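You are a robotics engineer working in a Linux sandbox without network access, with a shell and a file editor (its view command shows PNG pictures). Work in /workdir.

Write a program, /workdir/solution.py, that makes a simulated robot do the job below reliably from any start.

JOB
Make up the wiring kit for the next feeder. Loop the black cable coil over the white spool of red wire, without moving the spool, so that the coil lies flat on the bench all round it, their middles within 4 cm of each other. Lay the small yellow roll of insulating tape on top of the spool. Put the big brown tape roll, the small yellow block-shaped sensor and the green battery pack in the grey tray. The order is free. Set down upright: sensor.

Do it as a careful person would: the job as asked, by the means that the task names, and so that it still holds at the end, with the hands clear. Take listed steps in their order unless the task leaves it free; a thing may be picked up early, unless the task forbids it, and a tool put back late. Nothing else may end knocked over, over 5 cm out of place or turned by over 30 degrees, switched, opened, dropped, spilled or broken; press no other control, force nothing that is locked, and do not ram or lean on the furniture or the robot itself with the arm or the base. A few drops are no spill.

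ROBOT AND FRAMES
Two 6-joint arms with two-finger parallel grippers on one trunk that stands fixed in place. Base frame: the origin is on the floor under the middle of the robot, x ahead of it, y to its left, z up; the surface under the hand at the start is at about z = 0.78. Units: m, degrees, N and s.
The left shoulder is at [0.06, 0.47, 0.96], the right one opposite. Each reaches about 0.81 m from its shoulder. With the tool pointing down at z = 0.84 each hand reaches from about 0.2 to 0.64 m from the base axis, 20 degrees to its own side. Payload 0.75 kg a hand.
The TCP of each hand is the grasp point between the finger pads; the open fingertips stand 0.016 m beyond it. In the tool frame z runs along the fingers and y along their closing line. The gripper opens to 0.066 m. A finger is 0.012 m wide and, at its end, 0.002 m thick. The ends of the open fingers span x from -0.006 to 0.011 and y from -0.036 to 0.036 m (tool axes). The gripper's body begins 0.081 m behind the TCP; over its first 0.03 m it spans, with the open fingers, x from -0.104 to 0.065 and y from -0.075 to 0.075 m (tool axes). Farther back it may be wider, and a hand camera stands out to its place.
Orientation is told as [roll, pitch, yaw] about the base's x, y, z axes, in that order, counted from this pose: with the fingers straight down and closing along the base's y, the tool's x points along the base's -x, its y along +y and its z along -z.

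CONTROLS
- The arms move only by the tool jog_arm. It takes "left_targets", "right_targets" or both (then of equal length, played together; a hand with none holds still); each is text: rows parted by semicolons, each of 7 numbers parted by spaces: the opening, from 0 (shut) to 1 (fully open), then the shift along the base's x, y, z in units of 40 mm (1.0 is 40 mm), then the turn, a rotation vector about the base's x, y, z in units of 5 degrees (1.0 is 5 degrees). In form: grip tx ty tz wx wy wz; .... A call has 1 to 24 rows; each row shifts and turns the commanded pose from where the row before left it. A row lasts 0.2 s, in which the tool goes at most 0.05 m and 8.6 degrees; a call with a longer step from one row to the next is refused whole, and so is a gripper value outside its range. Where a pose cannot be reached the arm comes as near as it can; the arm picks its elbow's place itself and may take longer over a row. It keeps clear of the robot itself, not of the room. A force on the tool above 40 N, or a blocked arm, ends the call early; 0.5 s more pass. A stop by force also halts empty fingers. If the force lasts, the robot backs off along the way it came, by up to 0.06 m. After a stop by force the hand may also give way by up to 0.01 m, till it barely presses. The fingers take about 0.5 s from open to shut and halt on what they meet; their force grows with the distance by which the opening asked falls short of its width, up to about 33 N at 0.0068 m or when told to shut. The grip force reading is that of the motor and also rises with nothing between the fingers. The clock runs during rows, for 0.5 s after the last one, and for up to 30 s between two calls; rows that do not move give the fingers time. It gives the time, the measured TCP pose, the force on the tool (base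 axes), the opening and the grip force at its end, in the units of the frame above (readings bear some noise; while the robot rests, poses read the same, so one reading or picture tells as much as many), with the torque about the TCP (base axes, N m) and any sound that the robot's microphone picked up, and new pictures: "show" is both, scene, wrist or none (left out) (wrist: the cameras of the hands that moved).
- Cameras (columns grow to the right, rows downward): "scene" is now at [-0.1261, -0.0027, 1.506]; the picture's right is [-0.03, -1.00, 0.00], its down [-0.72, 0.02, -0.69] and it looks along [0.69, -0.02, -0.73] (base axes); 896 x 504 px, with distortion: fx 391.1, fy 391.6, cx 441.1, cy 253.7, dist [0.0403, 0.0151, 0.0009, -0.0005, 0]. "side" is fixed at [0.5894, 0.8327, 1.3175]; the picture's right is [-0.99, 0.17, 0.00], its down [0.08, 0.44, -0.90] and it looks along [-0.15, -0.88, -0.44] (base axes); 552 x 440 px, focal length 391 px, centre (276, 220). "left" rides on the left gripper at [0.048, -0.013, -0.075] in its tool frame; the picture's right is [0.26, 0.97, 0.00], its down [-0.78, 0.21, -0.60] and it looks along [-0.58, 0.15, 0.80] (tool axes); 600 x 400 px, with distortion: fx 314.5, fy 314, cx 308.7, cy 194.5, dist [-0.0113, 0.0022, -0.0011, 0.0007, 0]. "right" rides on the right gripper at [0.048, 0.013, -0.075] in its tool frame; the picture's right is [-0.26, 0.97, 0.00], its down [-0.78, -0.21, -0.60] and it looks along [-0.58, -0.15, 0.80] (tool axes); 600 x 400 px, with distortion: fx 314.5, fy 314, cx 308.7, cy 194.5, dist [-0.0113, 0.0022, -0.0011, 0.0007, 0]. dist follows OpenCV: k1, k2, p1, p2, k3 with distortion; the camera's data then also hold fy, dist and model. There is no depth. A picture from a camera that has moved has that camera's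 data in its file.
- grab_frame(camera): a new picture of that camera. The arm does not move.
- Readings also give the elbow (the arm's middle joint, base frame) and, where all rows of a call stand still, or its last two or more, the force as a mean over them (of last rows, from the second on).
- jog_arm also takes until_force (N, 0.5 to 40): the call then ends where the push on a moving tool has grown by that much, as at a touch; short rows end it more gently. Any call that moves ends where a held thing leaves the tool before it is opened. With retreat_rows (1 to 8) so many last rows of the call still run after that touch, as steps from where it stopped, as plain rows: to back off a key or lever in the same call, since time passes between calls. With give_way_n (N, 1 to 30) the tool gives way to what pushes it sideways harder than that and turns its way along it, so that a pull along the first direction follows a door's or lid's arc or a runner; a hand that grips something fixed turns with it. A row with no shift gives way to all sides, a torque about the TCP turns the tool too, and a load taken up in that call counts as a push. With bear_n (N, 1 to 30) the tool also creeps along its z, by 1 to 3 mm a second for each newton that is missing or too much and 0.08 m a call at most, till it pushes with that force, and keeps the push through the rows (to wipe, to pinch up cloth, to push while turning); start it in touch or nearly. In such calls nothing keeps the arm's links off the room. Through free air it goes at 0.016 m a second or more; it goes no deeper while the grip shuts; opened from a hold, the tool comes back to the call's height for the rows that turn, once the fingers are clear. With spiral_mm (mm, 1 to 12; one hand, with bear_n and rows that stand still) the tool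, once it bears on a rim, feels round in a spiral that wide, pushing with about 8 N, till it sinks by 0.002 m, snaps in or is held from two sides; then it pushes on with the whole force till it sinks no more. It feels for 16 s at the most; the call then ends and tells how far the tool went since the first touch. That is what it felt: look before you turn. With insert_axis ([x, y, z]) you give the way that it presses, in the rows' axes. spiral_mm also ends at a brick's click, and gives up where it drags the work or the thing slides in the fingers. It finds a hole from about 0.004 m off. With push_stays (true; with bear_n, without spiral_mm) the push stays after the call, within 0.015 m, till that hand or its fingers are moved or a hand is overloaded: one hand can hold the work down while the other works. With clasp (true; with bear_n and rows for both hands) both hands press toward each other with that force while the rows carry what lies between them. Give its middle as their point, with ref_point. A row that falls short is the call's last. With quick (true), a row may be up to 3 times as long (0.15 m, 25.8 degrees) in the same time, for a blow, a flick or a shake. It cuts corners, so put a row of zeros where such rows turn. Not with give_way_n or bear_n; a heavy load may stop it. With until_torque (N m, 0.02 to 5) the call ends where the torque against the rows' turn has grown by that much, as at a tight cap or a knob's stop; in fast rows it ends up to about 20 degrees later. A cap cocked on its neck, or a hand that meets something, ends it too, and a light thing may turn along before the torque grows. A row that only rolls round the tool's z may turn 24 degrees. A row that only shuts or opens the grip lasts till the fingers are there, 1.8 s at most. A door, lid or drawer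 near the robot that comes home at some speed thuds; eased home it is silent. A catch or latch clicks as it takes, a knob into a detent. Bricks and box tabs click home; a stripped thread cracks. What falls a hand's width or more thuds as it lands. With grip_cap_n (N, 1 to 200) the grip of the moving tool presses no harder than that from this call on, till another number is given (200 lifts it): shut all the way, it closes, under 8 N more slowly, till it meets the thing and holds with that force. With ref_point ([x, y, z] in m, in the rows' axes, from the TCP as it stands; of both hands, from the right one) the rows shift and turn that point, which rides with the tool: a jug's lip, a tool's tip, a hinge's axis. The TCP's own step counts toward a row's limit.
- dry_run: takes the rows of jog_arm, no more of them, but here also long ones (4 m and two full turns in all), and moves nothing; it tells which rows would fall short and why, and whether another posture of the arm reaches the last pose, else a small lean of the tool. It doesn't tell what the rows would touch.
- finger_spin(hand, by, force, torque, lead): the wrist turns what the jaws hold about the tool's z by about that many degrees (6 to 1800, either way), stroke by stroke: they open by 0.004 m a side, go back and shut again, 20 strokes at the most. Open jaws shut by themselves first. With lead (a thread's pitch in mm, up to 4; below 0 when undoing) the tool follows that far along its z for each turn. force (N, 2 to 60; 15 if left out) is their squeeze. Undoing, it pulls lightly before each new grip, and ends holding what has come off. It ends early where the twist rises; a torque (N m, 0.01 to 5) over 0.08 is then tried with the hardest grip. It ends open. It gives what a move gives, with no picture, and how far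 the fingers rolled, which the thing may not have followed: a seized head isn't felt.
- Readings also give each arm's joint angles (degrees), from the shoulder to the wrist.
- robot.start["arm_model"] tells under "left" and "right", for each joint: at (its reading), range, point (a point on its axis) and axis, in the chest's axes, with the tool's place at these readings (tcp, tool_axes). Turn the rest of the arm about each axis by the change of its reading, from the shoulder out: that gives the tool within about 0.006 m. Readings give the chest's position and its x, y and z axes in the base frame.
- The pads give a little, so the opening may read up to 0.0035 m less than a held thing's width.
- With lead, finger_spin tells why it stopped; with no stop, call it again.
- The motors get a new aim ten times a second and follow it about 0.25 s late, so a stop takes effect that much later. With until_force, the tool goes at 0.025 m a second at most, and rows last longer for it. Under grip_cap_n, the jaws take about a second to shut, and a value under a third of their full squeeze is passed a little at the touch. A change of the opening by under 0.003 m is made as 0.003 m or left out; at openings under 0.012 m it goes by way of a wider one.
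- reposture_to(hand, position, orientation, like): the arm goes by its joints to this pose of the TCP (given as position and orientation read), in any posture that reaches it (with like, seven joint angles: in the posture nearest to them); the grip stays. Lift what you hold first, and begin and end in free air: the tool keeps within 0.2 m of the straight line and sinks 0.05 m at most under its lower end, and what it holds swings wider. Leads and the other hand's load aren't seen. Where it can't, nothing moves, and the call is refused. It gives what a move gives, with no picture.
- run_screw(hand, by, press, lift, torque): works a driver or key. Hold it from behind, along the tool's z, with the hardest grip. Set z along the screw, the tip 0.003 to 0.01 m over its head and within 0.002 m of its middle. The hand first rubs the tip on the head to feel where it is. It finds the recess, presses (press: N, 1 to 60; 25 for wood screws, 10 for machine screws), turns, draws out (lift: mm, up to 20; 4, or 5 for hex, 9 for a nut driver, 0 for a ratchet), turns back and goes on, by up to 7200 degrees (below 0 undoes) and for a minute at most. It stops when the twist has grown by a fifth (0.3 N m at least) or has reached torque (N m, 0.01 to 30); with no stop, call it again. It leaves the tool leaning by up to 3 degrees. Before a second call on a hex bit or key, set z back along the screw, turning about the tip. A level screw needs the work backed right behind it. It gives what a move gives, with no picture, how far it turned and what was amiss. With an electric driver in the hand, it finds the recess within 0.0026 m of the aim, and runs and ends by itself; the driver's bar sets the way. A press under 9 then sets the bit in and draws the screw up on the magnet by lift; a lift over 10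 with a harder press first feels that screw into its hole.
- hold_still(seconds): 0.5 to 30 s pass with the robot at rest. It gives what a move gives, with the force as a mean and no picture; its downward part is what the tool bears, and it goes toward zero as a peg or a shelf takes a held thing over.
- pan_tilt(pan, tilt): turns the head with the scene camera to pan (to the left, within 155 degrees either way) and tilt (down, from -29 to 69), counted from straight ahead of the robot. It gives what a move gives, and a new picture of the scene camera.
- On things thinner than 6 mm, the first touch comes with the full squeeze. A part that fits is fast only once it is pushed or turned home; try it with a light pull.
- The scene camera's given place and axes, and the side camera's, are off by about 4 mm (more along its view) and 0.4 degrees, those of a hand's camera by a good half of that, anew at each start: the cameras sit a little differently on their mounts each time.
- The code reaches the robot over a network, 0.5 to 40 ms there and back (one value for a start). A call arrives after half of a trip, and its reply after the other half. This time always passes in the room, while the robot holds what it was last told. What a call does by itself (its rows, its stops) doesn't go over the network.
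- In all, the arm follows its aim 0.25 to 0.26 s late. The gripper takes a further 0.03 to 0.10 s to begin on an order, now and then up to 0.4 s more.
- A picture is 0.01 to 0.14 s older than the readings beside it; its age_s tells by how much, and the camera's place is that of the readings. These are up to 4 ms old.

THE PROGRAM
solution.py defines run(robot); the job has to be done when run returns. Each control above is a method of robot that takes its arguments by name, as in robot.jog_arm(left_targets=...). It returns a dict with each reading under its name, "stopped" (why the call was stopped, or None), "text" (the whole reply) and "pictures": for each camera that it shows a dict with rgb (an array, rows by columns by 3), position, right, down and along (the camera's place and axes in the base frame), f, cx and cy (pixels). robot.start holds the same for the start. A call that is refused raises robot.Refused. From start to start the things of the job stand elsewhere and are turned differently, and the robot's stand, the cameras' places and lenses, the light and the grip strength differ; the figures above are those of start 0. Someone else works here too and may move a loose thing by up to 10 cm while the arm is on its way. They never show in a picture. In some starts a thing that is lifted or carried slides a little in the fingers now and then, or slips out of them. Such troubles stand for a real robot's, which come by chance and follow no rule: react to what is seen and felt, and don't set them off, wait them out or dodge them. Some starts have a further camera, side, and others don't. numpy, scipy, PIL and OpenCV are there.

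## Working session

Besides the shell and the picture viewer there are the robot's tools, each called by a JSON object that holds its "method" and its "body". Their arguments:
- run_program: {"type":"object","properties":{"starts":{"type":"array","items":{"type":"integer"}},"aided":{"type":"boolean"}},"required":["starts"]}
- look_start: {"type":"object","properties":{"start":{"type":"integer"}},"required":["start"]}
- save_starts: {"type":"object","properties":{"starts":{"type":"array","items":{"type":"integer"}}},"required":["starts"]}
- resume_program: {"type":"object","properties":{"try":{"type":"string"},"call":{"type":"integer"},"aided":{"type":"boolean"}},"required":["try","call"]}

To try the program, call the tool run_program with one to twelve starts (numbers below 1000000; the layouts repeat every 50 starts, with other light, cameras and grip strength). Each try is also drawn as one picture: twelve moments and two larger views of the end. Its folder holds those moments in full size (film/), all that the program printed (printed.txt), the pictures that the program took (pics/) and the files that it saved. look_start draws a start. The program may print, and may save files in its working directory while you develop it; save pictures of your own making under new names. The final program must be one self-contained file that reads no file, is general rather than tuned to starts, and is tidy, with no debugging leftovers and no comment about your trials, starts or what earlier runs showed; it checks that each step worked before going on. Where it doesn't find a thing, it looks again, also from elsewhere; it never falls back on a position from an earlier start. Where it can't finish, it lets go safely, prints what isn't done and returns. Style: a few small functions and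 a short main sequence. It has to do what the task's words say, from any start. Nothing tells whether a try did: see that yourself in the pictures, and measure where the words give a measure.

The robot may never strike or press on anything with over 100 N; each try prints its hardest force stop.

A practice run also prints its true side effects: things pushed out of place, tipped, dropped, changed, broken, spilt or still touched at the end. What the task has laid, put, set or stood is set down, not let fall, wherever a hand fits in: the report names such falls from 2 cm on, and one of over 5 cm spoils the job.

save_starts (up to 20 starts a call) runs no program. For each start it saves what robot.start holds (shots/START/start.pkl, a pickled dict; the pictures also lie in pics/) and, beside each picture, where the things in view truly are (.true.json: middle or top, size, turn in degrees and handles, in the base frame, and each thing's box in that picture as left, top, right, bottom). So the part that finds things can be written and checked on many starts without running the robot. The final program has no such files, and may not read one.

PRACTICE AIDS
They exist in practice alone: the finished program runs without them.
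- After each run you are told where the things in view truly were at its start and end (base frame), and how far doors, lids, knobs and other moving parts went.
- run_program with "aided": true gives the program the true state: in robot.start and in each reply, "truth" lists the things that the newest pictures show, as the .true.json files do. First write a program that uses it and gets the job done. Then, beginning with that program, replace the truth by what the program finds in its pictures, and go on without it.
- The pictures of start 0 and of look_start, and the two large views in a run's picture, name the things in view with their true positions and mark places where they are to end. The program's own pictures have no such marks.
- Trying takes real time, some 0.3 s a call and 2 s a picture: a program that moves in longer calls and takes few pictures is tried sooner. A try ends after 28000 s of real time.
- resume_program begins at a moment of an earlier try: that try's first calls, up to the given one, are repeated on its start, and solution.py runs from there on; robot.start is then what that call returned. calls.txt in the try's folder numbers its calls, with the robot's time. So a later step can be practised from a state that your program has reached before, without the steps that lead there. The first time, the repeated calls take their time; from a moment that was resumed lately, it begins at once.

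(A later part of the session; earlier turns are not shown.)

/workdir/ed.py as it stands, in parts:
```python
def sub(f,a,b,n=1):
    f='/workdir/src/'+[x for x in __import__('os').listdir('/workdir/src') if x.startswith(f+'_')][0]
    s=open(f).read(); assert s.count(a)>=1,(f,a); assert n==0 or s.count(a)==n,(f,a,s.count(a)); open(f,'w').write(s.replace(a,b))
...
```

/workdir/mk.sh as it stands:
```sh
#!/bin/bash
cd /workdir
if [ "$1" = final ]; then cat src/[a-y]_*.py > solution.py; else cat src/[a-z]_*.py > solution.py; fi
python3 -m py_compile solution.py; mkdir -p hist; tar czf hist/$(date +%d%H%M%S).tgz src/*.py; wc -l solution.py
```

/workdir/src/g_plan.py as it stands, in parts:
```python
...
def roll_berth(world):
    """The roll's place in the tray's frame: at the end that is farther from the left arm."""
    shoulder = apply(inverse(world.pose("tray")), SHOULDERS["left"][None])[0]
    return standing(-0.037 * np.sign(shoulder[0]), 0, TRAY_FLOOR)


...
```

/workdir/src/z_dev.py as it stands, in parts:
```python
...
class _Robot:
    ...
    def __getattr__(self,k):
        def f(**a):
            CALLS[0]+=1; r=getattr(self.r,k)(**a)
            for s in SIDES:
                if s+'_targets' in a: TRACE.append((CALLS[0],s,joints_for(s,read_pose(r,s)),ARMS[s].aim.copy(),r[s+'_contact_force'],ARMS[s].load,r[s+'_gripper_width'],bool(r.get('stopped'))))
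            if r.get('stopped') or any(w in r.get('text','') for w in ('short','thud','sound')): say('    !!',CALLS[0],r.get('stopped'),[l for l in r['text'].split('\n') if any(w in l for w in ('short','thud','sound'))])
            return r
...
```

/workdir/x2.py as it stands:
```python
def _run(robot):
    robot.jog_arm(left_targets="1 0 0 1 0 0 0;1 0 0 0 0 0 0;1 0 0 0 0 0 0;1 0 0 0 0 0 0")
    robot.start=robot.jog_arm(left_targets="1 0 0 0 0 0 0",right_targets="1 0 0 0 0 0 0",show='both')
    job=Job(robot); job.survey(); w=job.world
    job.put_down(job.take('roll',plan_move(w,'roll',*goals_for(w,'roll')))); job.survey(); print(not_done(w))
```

```bash
cd /workdir; cat src/i_job.py; cat ed.py
```

```text
# ---------------------------------------------------------------- handling

def look(arm):
    arm.take_pictures()
    if arm.has_lost_load():
        raise Setback(f"the {arm.load} slipped out of the fingers")
    if arm.load:
        arm.world.loosen(arm.load, grip_doubt(arm.world.poses[arm.load], 0.4))
    return take_in(arm.world, arm.side)


def confirm(arm, names, allowed=("there",)):
    """Looks, and makes sure that these things are where they were."""
    news = look(arm)
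    for name in names:
        if news[name] not in allowed:
            if news[name] != "moved" and name != arm.load:
                arm.world.forget(name)
            raise Setback(f"the {name} is not where it was ({news[name]})")


def clear_of_things(arm, tool):
    """The pose, raised until the hand is well clear of everything."""
    obstacles, points = obstacles_for(arm.world, arm.load), arm.points()
    while clearance(obstacles, apply(tool, points)) < 0.018:
        tool = shifted(tool, UP * 0.005)
    return tool


def above(name, pose, tool, margin):
    """The tool pose, raised until the fingertips are over a thing by a margin."""
    depth = apply(pose, SHAPES[name].corners)[:, 2].max() - apply(tool, hand_points(FULL_OPENING)[0])[:, 2].min()
    return shifted(tool, UP * (depth + margin))


def pick_up(arm, name, plan):
    world = arm.world

    def grasp():
        return world.pose(name) @ plan.grasp

    arm.set_opening(plan.width + ROOM_TO_TAKE)
    arm.travel(clear_of_things(arm, viewpoint(grasp(), 0.11)), 0.01)
    confirm(arm, [name])
    arm.move(above(name, world.pose(name), grasp(), 0.012), 0.004)
    confirm(arm, [name], ("there", "hidden"))
    arm.move(above(name, world.pose(name), grasp(), 0.008), pace=0.01)
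    arm.move(grasp(), pace=0.008, tries=2)
    confirm(arm, [name], ("there", "hidden", "gone"))
    arm.move(grasp(), tries=3)
    off = step_between(np.eye(4), inverse(grasp()) @ arm.tool)
    if np.linalg.norm(off[:3]) > 0.007:
        raise Setback(f"the fingers did not get round the {name}")
    arm.set_opening(0)
    if not -0.007 < world.width(arm.side) - plan.width < 0.006:
        arm.set_opening(plan.width + ROOM_TO_TAKE)
        world.forget(name)
        raise Setback(f"the fingers did not close on the {name}")
    held = inverse(plan.grasp @ stepped(np.eye(4), off * [1, 0, 1, 0, 1, 0]))
    world.assume(name, held, grip_doubt(held, 1), arm.side)
    world.loosen(arm.side, np.diag([0.05, 0.15, 0.15, 0.3, 0.3, 0.3])**2)


def lift(arm):
    """Raises the load, and sees how it has settled in the fingers."""
    arm.move(shifted(arm.tool, UP * 0.03), 0.01, 0.008, 2)
    arm.move(arm.raised(arm.tool), 0.012, tries=2)
    arm.world.loosen(arm.load, grip_doubt(arm.world.poses[arm.load], 1))
    look(arm)


def carry(arm, goals_for):
    """Brings the load over the best of its goals, and returns that goal."""
    world, name = arm.world, arm.load
    for attempt in range(4):
        grasp = inverse(world.pose(name)) @ arm.tool
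        plan = best_placing(world, name, arm.side, grasp[None], np.array([world.width(arm.side)]), np.zeros(1),
                            *goals_for(world, name), joints_for(arm.side, arm.tool)[None])
        if plan.goal is None:
            raise Setback(f"there is no way to set the {name} down")
        hover = shifted(plan.goal @ grasp, UP * RISES.get(name, 0.065))
        if attempt and arm.miss(hover) < 0.02:
            arm.move(hover)
            return plan.goal
        arm.travel(hover)
        look(arm)
    raise Setback(f"the {name} did not get over its place")


def lower(arm, goal, base):
    """Lowers the load to its goal on or beside the base, and on until it rests."""
    name, world = arm.load, arm.world
    on_base = inverse(world.pose(base)) @ goal

    def tool(height):
        return shifted(world.pose(base) @ on_base @ inverse(world.pose(name)) @ arm.tool, UP * height)

    for height in (RISES.get(name, 0.065) * 0.7, 0.012):
        arm.move(tool(height), pace=0.01, tries=2)
        confirm(arm, [base, name], ("there", "hidden"))
        arm.move(tool(height), pace=0.01, tries=2)
    arm.move(tool(0.004), pace=0.005, tries=2)
    press_home(arm)


def gap_under_load(arm):
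    pose = arm.world.pose(arm.load)
    return apply(pose, SHAPES[arm.load].corners)[:, 2].min() - support_level(arm.world, arm.load, pose)


def press_home(arm):
    """Sinks in small steps until the load, or a fingertip, rests."""
    stalls = 0
    while stalls < (1 if gap_under_load(arm) < 0.003 else 3) and gap_under_load(arm) > -0.008:
        before = arm.tool
        arm.follow(arm.line(before, shifted(before, -UP * 0.004)), 0.003)
        stalls = stalls + 1 if before[2, 3] - arm.tool[2, 3] < 0.0015 else 0
    if gap_under_load(arm) > 0.014:
        raise Setback(f"the {arm.load} is caught on something")


def let_go(arm):
    name, world = arm.load, arm.world
    pose, tool = world.pose(name), arm.tool
    world.assume(name, set_on(name, pose, support_level(world, name, pose)), doubt(0.004, 0.0005, 0.3, 0.1 if name in ROUND else 4))
    arm.set_opening(world.width(arm.side) + ROOM_TO_LEAVE + 0.001)
    arm.move(above(name, pose, tool, 0.02), 0.008, 0.01, 4)
    arm.move(clear_of_things(arm, viewpoint(tool, 0.1)), 0.015, tries=2)
    arm.set_opening(FULL_OPENING)
    confirm(arm, [name], ("there", "moved"))


# ---------------------------------------------------------------- the job

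KIT = ("sensor", "battery", "roll")
BASES = {"tape": "spool", "coil": "spool", "sensor": "tray", "battery": "tray", "roll": "tray"}


def is_done(world, name):
    if not {name, BASES[name]} <= set(world.poses) or world.holders[name]:
        return False
    pose, base = world.pose(name), world.pose(BASES[name])
    if name == "tape":
        return apart(pose, base) < 0.02 and pose[2, 3] > BENCH + 0.05
    if name == "coil":
        return apart(pose, base) < 0.028
    inside = outside_rectangle(apply(inverse(base) @ pose, SHAPES[name].corners)[:, :2], TRAY_INSIDE).max() < 0.004
    return inside and (name != "sensor" or tilt_of(pose) < 10)


def not_done(world):
    return [name for name in BASES if not is_done(world, name)]


def goals_for(world, name):
    if name in KIT:
        return tray_goals(world, name, [other for other in KIT if other != name and is_done(world, other)])
    return spool_top_goals(world) if name == "tape" else round_spool_goals(world)


class Job:
    def __init__(self, robot):
        self.robot, self.world = robot, World(robot.start)
        self.arms = {side: Arm(robot, self.world, side) for side in SIDES}
        self.tray_shifted = False
        for side in SIDES:
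            self.world.calibrate_hand_camera(side)

    def survey(self):
        world = self.world
        for arm in self.arms.values():
            arm.park()
        world.reply = self.robot.pan_tilt(pan=0, tilt=50)
        view = world.view("scene")
        for name in SEARCH_ORDER:
            if name in world.poses and not world.holders[name] and track(world, view, name) == "gone":
                world.forget(name)
            if name not in world.poses:
                find(world, view, name)

    def take(self, name, plan):
        for side, arm in self.arms.items():
            if side != plan.side:
                arm.park()
        pick_up(self.arms[plan.side], name, plan)
        return self.arms[plan.side]

    def shift_tray(self):
        plan = plan_move(self.world, "tray", *tray_shift_goals(self.world, self.world.pose("tray")))
        if plan.goal is not None:
            arm = self.take("tray", plan)
            self.tray_shifted = True
            arm.move(shifted(plan.goal @ inverse(self.world.pose("tray")) @ arm.tool, UP * 0.003), 0.003, 0.008, 3)
            let_go(arm)
        self.tray_shifted = True

    def put_down(self, arm):
        lift(arm)
        lower(arm, carry(arm, goals_for), BASES[arm.load])
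        let_go(arm)

    def recover(self):
        for arm in self.arms.values():
            arm.rest()
            if arm.has_lost_load():
                self.world.forget(arm.load)
            elif arm.load == "tray":
                let_go(arm)

    def step(self):
        """Does the next thing there is to do; false if there is none."""
        world = self.world
        if len(world.poses) < len(SHAPES):
            self.survey()
        for arm in self.arms.values():
            if arm.load:
                self.put_down(arm)
                return True
        if not self.tray_shifted and tray_trouble(world, world.pose("tray")) > 1.5 and set(KIT) <= set(not_done(world)):
            self.shift_tray()
            return True
        for name in not_done(world):
            plan = plan_move(world, name, *goals_for(world, name)) if {name, BASES[name]} <= set(world.poses) else NO_PLAN
            if plan.goal is not None:
                self.put_down(self.take(name, plan))
                return True
        self.survey()
        return False


def run(robot):
    job = Job(robot)
    for _ in range(14):
        try:
            if not job.step():
                break
        except Setback as setback:
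            print(setback)
            job.recover()
    print("not done:", not_done(job.world))


def sub(f,a,b,n=1):
    f='/workdir/src/'+[x for x in __import__('os').listdir('/workdir/src') if x.startswith(f+'_')][0]
    s=open(f).read(); assert s.count(a)>=1,(f,a); assert n==0 or s.count(a)==n,(f,a,s.count(a)); open(f,'w').write(s.replace(a,b))
def between(f,a,b,new):
    f='/workdir/src/'+[x for x in __import__('os').listdir('/workdir/src') if x.startswith(f+'_')][0]
    s=open(f).read(); i=s.index(a); j=s.index(b,i+1) if b else len(s); open(f,'w').write(s[:i]+new+s[j:])
```

```bash
cd /workdir; sed -i "s/if s+'_targets' in a: TRACE/if s+'_targets' in a and s in ARMS: TRACE/" src/z_dev.py; ./mk.sh; cat x2.py >> solution.py; cat sm.py; cat dev.py; cat vw.py; cat p1.py; tail -30 runs/012_start12/out.txt | cut -c1-260
```

```text
1403 solution.py
import sys,glob,re
def summ(d):
    out=[]; worst=0
    for l in open(d+'/out.txt'):
        l=l.strip()
        if l.startswith('PLAN'):
            a=l.split(); out.append(f'\n  {a[1]} '+(f'{a[2][0]}{a[4]} t{a[6]}' if len(a)>3 else 'none'))
        elif re.match(r'L\d+ ',l):
            n=l.split()[0]
            for m in re.findall(r'[a-z]{4}@.\*?:(?:moved|gone|found)[^ ]*(?: tilt [^ ]*)?',l):
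                if 'found' in m and n=='L0' and float(m.split('found')[1][:4])>.4: continue
                out.append(n+':'+m)
            held=re.findall(r'[a-z]{4}@.\*:[^ ]*?(e\([^)]*\))',l)
            if held: last=held[-1]
        elif l.startswith('shut'): out.append('w'+l.split()[3])
        elif l.startswith('goal'):
            if 'coil' in l: out.append('sag'+l.split('sag')[1].split()[0])
        elif l.startswith('let go'):
            a=l.split(); out.append(f"down[{locals().get('last','')} low{a[5]} t{a[7]}]")
        elif l.startswith('move'):
            a=re.findall(r'-?\d+\.\d*',l)
            if max(abs(float(x)) for x in a[1:4])>max(6,2500*float(a[0])): out.append('{'+l.split()[1]+' miss '+' '.join(a[1:4])+'}')
        elif l.startswith('!!'): out.append('!!'+re.sub(r'stopped in row \d+ | \(the readings.*|; the commanded.*one','',l[2:])[:110])
        elif l.startswith('the ') and 'arm stopped' in l: pass
        else: out.append('<'+l[:150]+'>')
    return ' '.join(out)
for a in sys.argv[1:]:
    for d in sorted(glob.glob(f'/workdir/runs/{a}*')): print('==',d.split('/')[-1],summ(d))
import glob,pickle,json,time,cv2,numpy as np
exec(''.join(open(f).read() for f in sorted(glob.glob('/workdir/src/[a-y]_*.py'))))
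from truth import *
from mont import mont
def tpose(a): return standing(a['centre'][0],a['centre'][1],a['foot_top_z'][0],a['yaw'])
def draw(view,items,size=300,others=(),crop=True,gamma=.8):
    """items: list of (shape,pose,colour)"""
    px=np.vstack([view.project(apply(p,s.corners)) for s,p,_ in items]).clip([0,0],view.clear.shape[::-1])
    c=(px.min(0)+px.max(0))/2; h=np.ptp(px,axis=0).max()*.6+4
    k=size/2/h; W=(size,size)
    if not crop: k=size/view.clear.shape[1]; W=(size,int(view.clear.shape[0]*k)); o=np.zeros(2)
    else: o=size/2-k*c
    M=np.array([[k,0,o[0]],[0,k,o[1]]])
    im=view.image[:,:,::-1].clip(0,1)**gamma; im=im.copy(); im[view.clear==0]+=np.float32([.15,0,.15])
    im=(cv2.warpAffine(im,M,W,flags=cv2.INTER_CUBIC).clip(0,1)*255).astype('uint8')
    for s,p,col in items:
        ol=Outline(view,s,p,others)
        for q in ol.pixels: cv2.circle(im,tuple(((q*k+o)*8).clip(-1e5,1e5).astype(int)),8,col,-1,cv2.LINE_AA,3)
    return im
def load(run):
    L=pickle.load(open(glob.glob(f'/workdir/runs/{run}/log.pkl')[0],'rb')); return L
def world_at(L,i,k=1):
    import copy
    d=copy.deepcopy(L[i][k]); w=World.__new__(World); w.__dict__=d
    for p in d['reply'].get('pictures',{}).values():
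        if p['rgb'].ndim<3: p['rgb']=cv2.imdecode(p['rgb'],1)
    return w
def pic(w,cam,g=.6): return ((w.reply['pictures'][cam]['rgb'][:,:,::-1]/255)**g*255).astype('uint8')
from dev import *
import sys
# usage: run:L:cam:name ...   yellow = expected, red = after, green = truth
ims=[]; cache={}
for a in sys.argv[1:]:
    run,i,cam,name=a.split(':')[:4]; i=int(i); L=cache.get(run) or cache.setdefault(run,load(run)); w0,w1=world_at(L,i,0),world_at(L,i,1)
    if cam=='s': cam='scene'
    else: cam='left' if cam=='l' else 'right'
    w0.reply=w1.reply; v=w0.view(cam); items=[]
    if name in w0.poses: items.append((SHAPES[name],w0.pose(name),(0,255,255)))
    if name in w1.poses: items.append((SHAPES[name],w1.pose(name),(0,0,255)))
    if cam=='scene' and items: im=np.zeros((280,420,3),'uint8'); im[:,70:350]=draw(v,items,280,w0.others(name),gamma=.7)
    else: im=cv2.resize(draw(v,items or [(SHAPES['tray'],w1.pose('tray'),(0,0,0))],420,w0.others(name),crop=False,gamma=.7),(420,280))
    cv2.putText(im,a,(3,12),0,.42,(255,255,255),1); ims.append(im)
ims+=[ims[0]*0]*(-len(ims)%3)
cv2.imwrite('v/a.png',np.vstack([np.hstack(ims[k:k+3]) for k in range(0,len(ims),3)]))
from dev import *
import sys,os
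def world_of(s):
    w=World(start(s)); T=things(s)
    for n in SHAPES:
        if NAMES[n] in T: w.assume(n,tpose(T[NAMES[n]]),doubt(.001,.001,1,1))
    return w
def desc(w,n,p):
    if not np.isfinite(p.cost): return f'{n[:4]} ---'
    t=p.goal@p.grasp; return f'{n[:4]} {p.side[0]} {p.cost:.1f} t{np.degrees(np.arccos(-t[2,2].clip(-1,1)))*-np.sign(t[2,0]+1e-9):.0f}'
def one(s):
    w=world_of(s); out=[]; t=time.time()
    if 'tray' not in w.poses: return f'{s} no tray'
    home=w.pose('tray'); tr=float(tray_trouble(w,home))
    if tr>1.5:
        p=plan_move(w,'tray',*tray_shift_goals(w,home)); out.append(f'[{tr:.0f}] '+desc(w,'tray',p))
        if np.isfinite(p.cost): w.poses['tray']=p.goal; out[-1]+=f' {apart(p.goal,home)*1000:.0f}mm {wrapped(yaw_of(p.goal)-yaw_of(home)):.0f}d'
    packed=[]
    for n in ('tape','coil','sensor','battery','roll'):
        g=spool_top_goals(w) if n=='tape' else round_spool_goals(w) if n=='coil' else tray_goals(w,n,packed)
        p=plan_move(w,n,*g); out.append(desc(w,n,p))
        if np.isfinite(p.cost): w.poses[n]=p.goal; packed+=[n]*(n in ("roll","battery","sensor"))
    return f'{s} '+' | '.join(o for o in out if 'tray' in o or '---' in o or float(o.split()[2])>float(os.environ.get('TH',3)))
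if __name__=='__main__':
    from multiprocessing import Pool
    with Pool(2) as P:
        for l in P.imap(one,[int(a) for a in sys.argv[1:]] or range(40)): print(l)
  L26 c125 t236 l spoo@s:0.49/0.7 coil@s:0.64/0.9 roll@s:0.80/1.0 tape@s:0.72/1.0 tray@s:0.63/0.8 stam@s:0.86/0.4 batt@s:0.61/1.0 tray@l:0.75/0.8e(1,-3,0,0d) sens@l*:0.49/0.7e(1,-2,6,-1d tilt 1/1)
  L27 c128 t241 l spoo@s:0.49/0.7 coil@s:0.66/0.9 roll@s:0.80/1.0 tape@s:0.72/1.0 tray@s:0.62/0.7 stam@s:0.69/0.2 batt@s:0.61/1.0 tray@l:0.83/0.9e(1,-3,0,0d) sens@l*:0.42/0.8e(2,0,6,-1d tilt 0/2)
    let go c132 sensor lowest 3.8 tilt 0.9 F [12.7, -8.7, 15.0] 0.0391
  L28 c138 t258 l spoo@s:0.48/0.7 coil@s:0.66/0.9 roll@s:0.79/1.0 tape@s:0.72/1.0 tray@s:0.59/1.0 stam@s:0.80/0.9 batt@s:0.62/1.0 sens@s:0.53/1.0 tray@l:0.86/1.0e(1,-3,0,-1d) sens@l:0.73/1.0e(1,-1,2,0d)
PLAN battery left cost 0.9 tilt 23 w 0.045 q [-39.  24.  39. -15.  57.  40.] goal [0.523 0.034 0.784]
  L29 c142 t266 l spoo@s:0.47/0.7 coil@s:0.67/0.9 roll@s:0.79/1.0 tape@s:0.71/1.0 tray@s:0.57/1.0 stam@s:0.80/0.8 batt@s:0.61/1.0 sens@s:0.59/1.0 batt@l:0.74/0.9e(5,-2,0,0d)
  L30 c144 t270 l spoo@s:0.47/0.7 coil@s:0.68/0.9 roll@s:0.79/1.0 tape@s:0.72/1.0 tray@s:0.58/1.0 stam@s:0.79/1.0 batt@s:0.58/0.4 sens@s:0.58/1.0 batt@l:0.82/0.6e(5,-3,0,0d)
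  L31 c148 t276 l spoo@s:0.48/0.7 coil@s:0.67/0.9 roll@s:0.79/1.0 tape@s:0.72/1.0 tray@s:0.57/1.0 stam@s:0.79/1.0 sens@s:0.59/1.0 batt@l:0.50/0.9e(5,-3,0,0d)
    shut c149 width 0.0446 20.9
  L32 c152 t283 l spoo@s:0.48/0.7 coil@s:0.68/0.9 roll@s:0.79/1.0 tape@s:0.72/1.0 tray@s:0.57/1.0 stam@s:0.80/1.0 sens@s:0.60/1.0 batt@l*:0.53/0.8e(6,-4,0,-0d tilt 2/1)
  L33 c155 t290 l spoo@s:0.51/0.7 coil@s:0.67/0.9 roll@s:0.79/1.0 tape@s:0.71/1.0 tray@s:0.60/0.7 stam@s:0.82/0.5 sens@s:0.47/0.5 tray@l:0.83/0.4e(1,-3,0,-1d) batt@l*:0.47/0.8e(2,-5,0,-1d tilt 1/1)
    goal c157 battery held [ 0.011 -0.001  0.035] sag 23 q [-39.  28.  34. -14.  65.  42.] z 0.784
  L34 c160 t298 l spoo@s:0.48/0.7 coil@s:0.65/0.9 roll@s:0.78/1.0 tape@s:0.72/1.0 tray@s:0.65/0.6 stam@s:0.90/0.3 sens@s:0.37/0.3 tray@l:0.84/0.3e(1,-3,0,-1d) batt@l*:0.43/0.8e(2,-5,0,-1d tilt 0/1)
    move c162 tol 0.002 miss [-1.3  0.6 -5.2] [ 0.2  0.2 -0.2] F [15.5, -12.5, 0.6]
  L35 c165 t306 l spoo@s:0.51/0.7 coil@s:0.68/0.9 roll@s:0.78/1.0 tape@s:0.73/1.0 tray@s:0.68/0.5 batt@l*:0.43/0.8e(1,-5,0,-1d tilt 0/1)
    let go c169 battery lowest -1.5 tilt 0.7 F [12.1, -10.4, 7.9] 0.0446
  L36 c175 t322 l spoo@s:0.47/0.7 coil@s:0.68/0.9 roll@s:0.79/1.0 tape@s:0.71/1.0 tray@s:0.61/0.8 stam@s:0.80/1.0 batt@s:0.66/1.0 sens@s:0.56/0.8 tray@l:0.83/0.7e(1,-3,0,-1d) batt@l:0.77/0.8e(2,-5,1,-1d)
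PLAN roll left cost 2.2 tilt 35 w 0.013 q [-34.  20.  34.   0.  41.  -1.] goal [0.608 0.044 0.784]
  L37 c178 t329 l spoo@s:0.49/0.7 coil@s:0.67/0.9 roll@s:0.80/1.0 tape@s:0.71/1.0 tray@s:0.58/1.0 stam@s:0.80/1.0 batt@s:0.67/1.0 sens@s:0.57/1.0 roll@l:0.87/0.5e(1,-2,0) tray@l:0.75/0.3e(2,-3,0,-1d) batt@l:0.57/0.8e(3,-5,1,-1d) sens@l:0.46/0.5e(2,-2,2,0d)
  L38 c181 t335 l spoo@s:0.48/0.7 coil@s:0.67/0.9 roll@s:0.80/0.9 tape@s:0.72/1.0 tray@s:0.58/0.7 stam@s:0.80/1.0 batt@s:0.66/1.0 sens@s:0.51/0.4 roll@l:0.73/0.6e(2,-3,0) tray@l:0.59/0.3e(2,-3,0,-1d)
  L39 c184 t340 l spoo@s:0.49/0.7 coil@s:0.68/0.9 roll@s:0.76/0.7 tape@s:0.72/1.0 tray@s:0.58/0.7 stam@s:0.81/1.0 batt@s:0.72/0.9 roll@l:0.73/0.5e(1,-3,0)
    shut c185 width 0.0139 20.8
  L40 c188 t348 l spoo@s:0.49/0.7 coil@s:0.67/0.9 tape@s:0.72/1.0 tray@s:0.57/0.6 stam@s:0.80/1.0 batt@s:0.68/1.0 sens@s:0.53/0.6 roll@l*:moved0.75/0.6e(1,-3,1 tilt 1/1)
  L41 c193 t358 l spoo@s:0.49/0.7 coil@s:0.70/0.9 tape@s:0.72/1.0 tray@s:0.58/0.8 stam@s:0.77/0.5 batt@s:0.66/1.0 sens@s:0.53/1.0 roll@l*:moved0.36/0.6e(23,-17,-6 tilt 13/14)
    !! 195 stopped in row 5 (left hand): the held thing left the tool; the commanded pose is now the measured one []
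the left arm stopped: stopped in row 5 (left hand): the held thing left the tool; the commanded pose is now the measured one
  L42 c199 t372 survey spoo@s:0.47/0.7 coil@s:0.67/0.9 roll@s:found0.75/0.9e(3,-4,1) tape@s:0.72/1.0 tray@s:0.52/0.9 stam@s:0.80/1.0 batt@s:0.69/0.9 sens@s:0.61/1.0
  L43 c200 t375 survey spoo@s:0.47/0.7 coil@s:0.65/0.9 roll@s:0.76/0.9 tape@s:0.71/1.0 tray@s:0.52/0.9 stam@s:0.81/1.0 batt@s:0.68/0.9 sens@s:0.61/1.0
not done: []
cpu 76 calls 200 looks 44
```

{"method": "resume_program", "body": {"try": "012_start12", "call": 196, "aided": true}}

```text
start 12: the program ran to its end; ended at 450 s after 46 calls; force stops 0; side effects: tape was dropped, not set down; tape roll was let fall 11 cm into its place; picture: runs/014_start12/film.png
truly, at the start (base frame, m): tied cable coil middle [0.451, -0.371, 0.805], turned 7.0 degrees; assembly bench near end top [0.6, -0.2, 0.78], turned 180.0 degrees; insulating tape middle [0.271, -0.125, 0.789], turned -103.0 degrees; wire spool middle [0.461, -0.17, 0.812], turned 180.0 degrees; tape roll middle [0.349, 0.123, 0.804], turned -67.0 degrees; parts tray top [0.608, 0.023, 0.784], turned -9.0 degrees; new photo sensor middle [0.301, 0.303, 0.797], turned 57.0 degrees; driver battery middle [0.451, 0.294, 0.804], turned 140.0 degrees; parts tray middle [0.608, 0.023, 0.795], turned -9.0 degrees; rubber stamp middle [0.4, 0.45, 0.819], turned 180.0 degrees
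truly, at the end (base frame, m): tied cable coil middle [0.461, -0.173, 0.805], turned 4.0 degrees; assembly bench near end top [0.6, -0.2, 0.78], turned 180.0 degrees; insulating tape middle [0.461, -0.17, 0.853], turned -114.0 degrees; wire spool middle [0.461, -0.17, 0.812], turned 180.0 degrees; tape roll middle [0.606, 0.047, 0.807], turned 4.0 degrees; parts tray top [0.572, 0.05, 0.784], turned -3.0 degrees; new photo sensor middle [0.523, 0.093, 0.8], turned -2.0 degrees; driver battery middle [0.511, 0.036, 0.807], turned 100.0 degrees; test feeder plug middle [0.4, -0.6, 0.828], turned 180.0 degrees; rubber stamp middle [0.4, 0.45, 0.819], turned 180.0 degrees; ink pad middle [0.36, 0.62, 0.788], turned 180.0 degrees; test feeder outfeed shaft middle [0.454, -0.827, 0.896], turned to 0.0 degrees (shut 0.0, open 360.0); test feeder outfeed shaft middle [0.489, -0.827, 0.913], turned to 0.0 degrees (shut 0.0, open 360.0); test feeder outfeed shaft middle [0.525, -0.827, 0.931], turned to 0.0 degrees (shut 0.0, open 360.0); test feeder outfeed shaft middle [0.561, -0.827, 0.949], turned to 0.0 degrees (shut 0.0, open 360.0); test feeder gate middle [0.574, -0.827, 1.171], slid to 0.0037 (shut 0.0, open 0.008)
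truly, parts that move: test feeder outfeed shaft turns from 0 (shut) to 360 (open) degrees: 0 at the start, 0 to 0 on the way, 0 at the end; test feeder outfeed shaft turns from 0 (shut) to 360 (open) degrees: 0 at the start, 0 to 0 on the way, 0 at the end; test feeder outfeed shaft turns from 0 (shut) to 360 (open) degrees: 0 at the start, 0 to 0 on the way, 0 at the end; test feeder outfeed shaft turns from 0 (shut) to 360 (open) degrees: 0 at the start, 0 to 0 on the way, 0 at the end; test feeder gate slides from 0 (shut) to 8 (open) mm: 3.7 at the start, 3.7 to 3.7 on the way, 3.7 at the end
```

```bash
cd /workdir; cat runs/014_start12/out.txt | cut -c1-300; cat runs/014_start12/printed.txt; ls runs/014_start12; sed -n 183,200p runs/012_start12/calls.txt | cut -c1-200
```

```text
  L0 c4 t374 survey spoo@s:found0.34/1.0 coil@s:found0.59/1.0e(7,-2,-1) roll@s:found0.64/1.0e(11,1,-3) tape@s:found0.32/1.0 tray@s:found0.54/0.8 stam@s:found0.81/1.0e(7,6,-5,2d) batt@s:found0.65/0.9e(6,0,1,-2d) sens@s:found0.63/1.0e(4,3,1,1d)
PLAN roll left cost 9.4 tilt 42 w 0.013 q [-32.  21.  41. -42.  47.  69.] goal [0.615 0.051 0.784]
  L1 c7 t387 l coil@s:0.59/1.0 roll@s:0.79/0.7 tray@s:0.59/0.8 stam@s:0.82/1.0 batt@s:0.62/0.9 sens@s:0.50/1.0 roll@l:0.80/0.7e(6,2,-3) tray@l:0.73/0.5e(5,2,0,-0d) batt@l:0.47/0.6e(4,1,1,-1d)
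  L2 c9 t391 l coil@s:0.60/1.0 roll@s:0.68/0.3 tray@s:0.63/0.7 stam@s:0.82/0.7 batt@s:0.65/0.9 sens@s:0.51/0.7 roll@l:0.73/0.6e(6,1,-3) batt@l:0.47/0.3e(4,1,1,-1d)
    move c16 tol 0.002 miss [ 1.6 -1.1  3.1] [ 0.1 -0.2 -0.2] F [-26.7, 15.4, 2.6]
  L3 c17 t402 l coil@s:0.60/1.0 roll@s:0.77/0.3 tray@s:0.65/0.6 stam@s:0.89/0.3 batt@s:0.66/0.7 batt@l:0.30/0.4e(5,1,1,-0d)
    shut c19 width 0.0167 21.5
  L4 c23 t412 l coil@s:0.60/1.0 tray@s:0.66/0.8 stam@s:0.78/0.8 batt@s:0.56/0.9 sens@s:0.54/1.0
  L5 c27 t418 l coil@s:0.59/1.0 tray@s:0.65/0.7 stam@s:0.81/0.7 batt@s:0.64/0.9 sens@s:0.53/0.8
    goal c28 roll held [0.024 0.044 0.025] sag 42 q [-31.  26.  39. -39.  53.  65.] z 0.784
  L6 c31 t423 l coil@s:0.60/1.0 tray@s:0.65/0.7 stam@s:0.79/0.6 batt@s:0.63/0.9 sens@s:0.46/0.6 batt@l:0.49/0.3e(6,1,1,-1d)
  L7 c33 t426 l coil@s:0.60/1.0 tray@s:0.68/0.6 stam@s:0.87/0.4 batt@s:0.71/0.6 batt@l:0.34/0.5e(6,1,1,-1d)
    move c35 tol 0.002 miss [-0.7 -2.1  4.2] [-0.3 -0.7 -0.4] F [10.3, -7.4, 6.2]
    let go c38 roll lowest 6.9 tilt 1.6 F [10.3, -6.8, 13.2] 0.0124
    !! 39 None ["left hand out of reach, approached as far as the arm can: row 1 (row 1: the arm can't take that pose from this posture; short by 0.0 m and 3.0 degrees)"]
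  L8 c44 t443 l coil@s:0.59/1.0 roll@s:0.77/0.8 tray@s:0.62/0.8 stam@s:0.81/1.0 batt@s:0.67/0.9 sens@s:0.44/1.0 roll@l:0.85/0.8e(7,2,1) tray@l:0.70/0.3e(7,2,0,-0d) batt@l:0.44/0.4e(8,1,1,-2d)
  L9 c46 t450 survey spoo@s:found0.41/0.7e(3,0,0) coil@s:0.66/0.9 roll@s:0.76/0.9 tape@s:found0.72/1.0e(6,-1,1) tray@s:0.58/0.9 stam@s:0.80/1.0 batt@s:0.65/0.8 sens@s:0.57/1.0
[]
cpu 16 calls 46 looks 10
calls.txt
film
film.png
log.pkl
out.txt
pics
printed.txt
solution.py
trace.pkl
183 339.7 s jog_arm
184 340.4 s jog_arm
185 342.8 s jog_arm
186 344.6 s jog_arm
187 346.9 s jog_arm
188 347.6 s jog_arm
189 350.5 s jog_arm
190 354.6 s jog_arm
191 356.4 s jog_arm
192 357.7 s jog_arm
193 358.4 s jog_arm
194 362.0 s jog_arm
195 363.9 s jog_arm
196 365.1 s jog_arm
197 366.2 s jog_arm
198 371.5 s jog_arm
199 372.5 s pan_tilt
200 374.9 s pan_tilt
```

View /workdir/runs/014_start12/film.png

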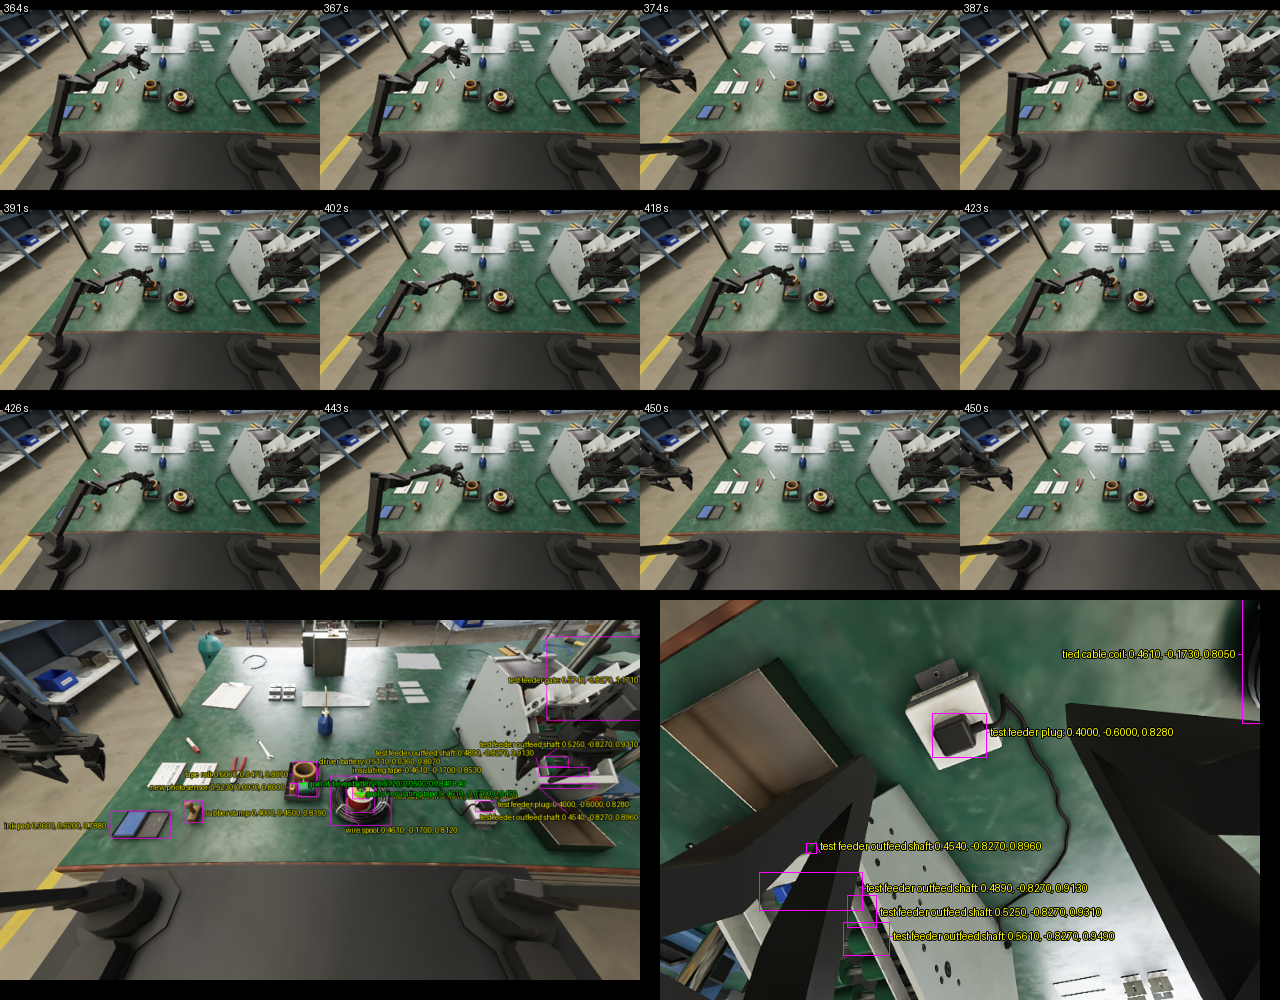

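```bash
cd /workdir; cat > e1.py <<'E'
from ed import *
sub('i','KIT = ("sensor", "battery", "roll")','KIT = ("roll", "sensor", "battery")')
sub('i','BASES = {"tape": "spool", "coil": "spool", "sensor": "tray", "battery": "tray", "roll": "tray"}','BASES = {"tape": "spool", "coil": "spool", "roll": "tray", "sensor": "tray", "battery": "tray"}')
sub('g','-0.037 * np.sign','-0.039 * np.sign')
E
python3 e1.py; ./mk.sh
```

```text
1403 solution.py
```

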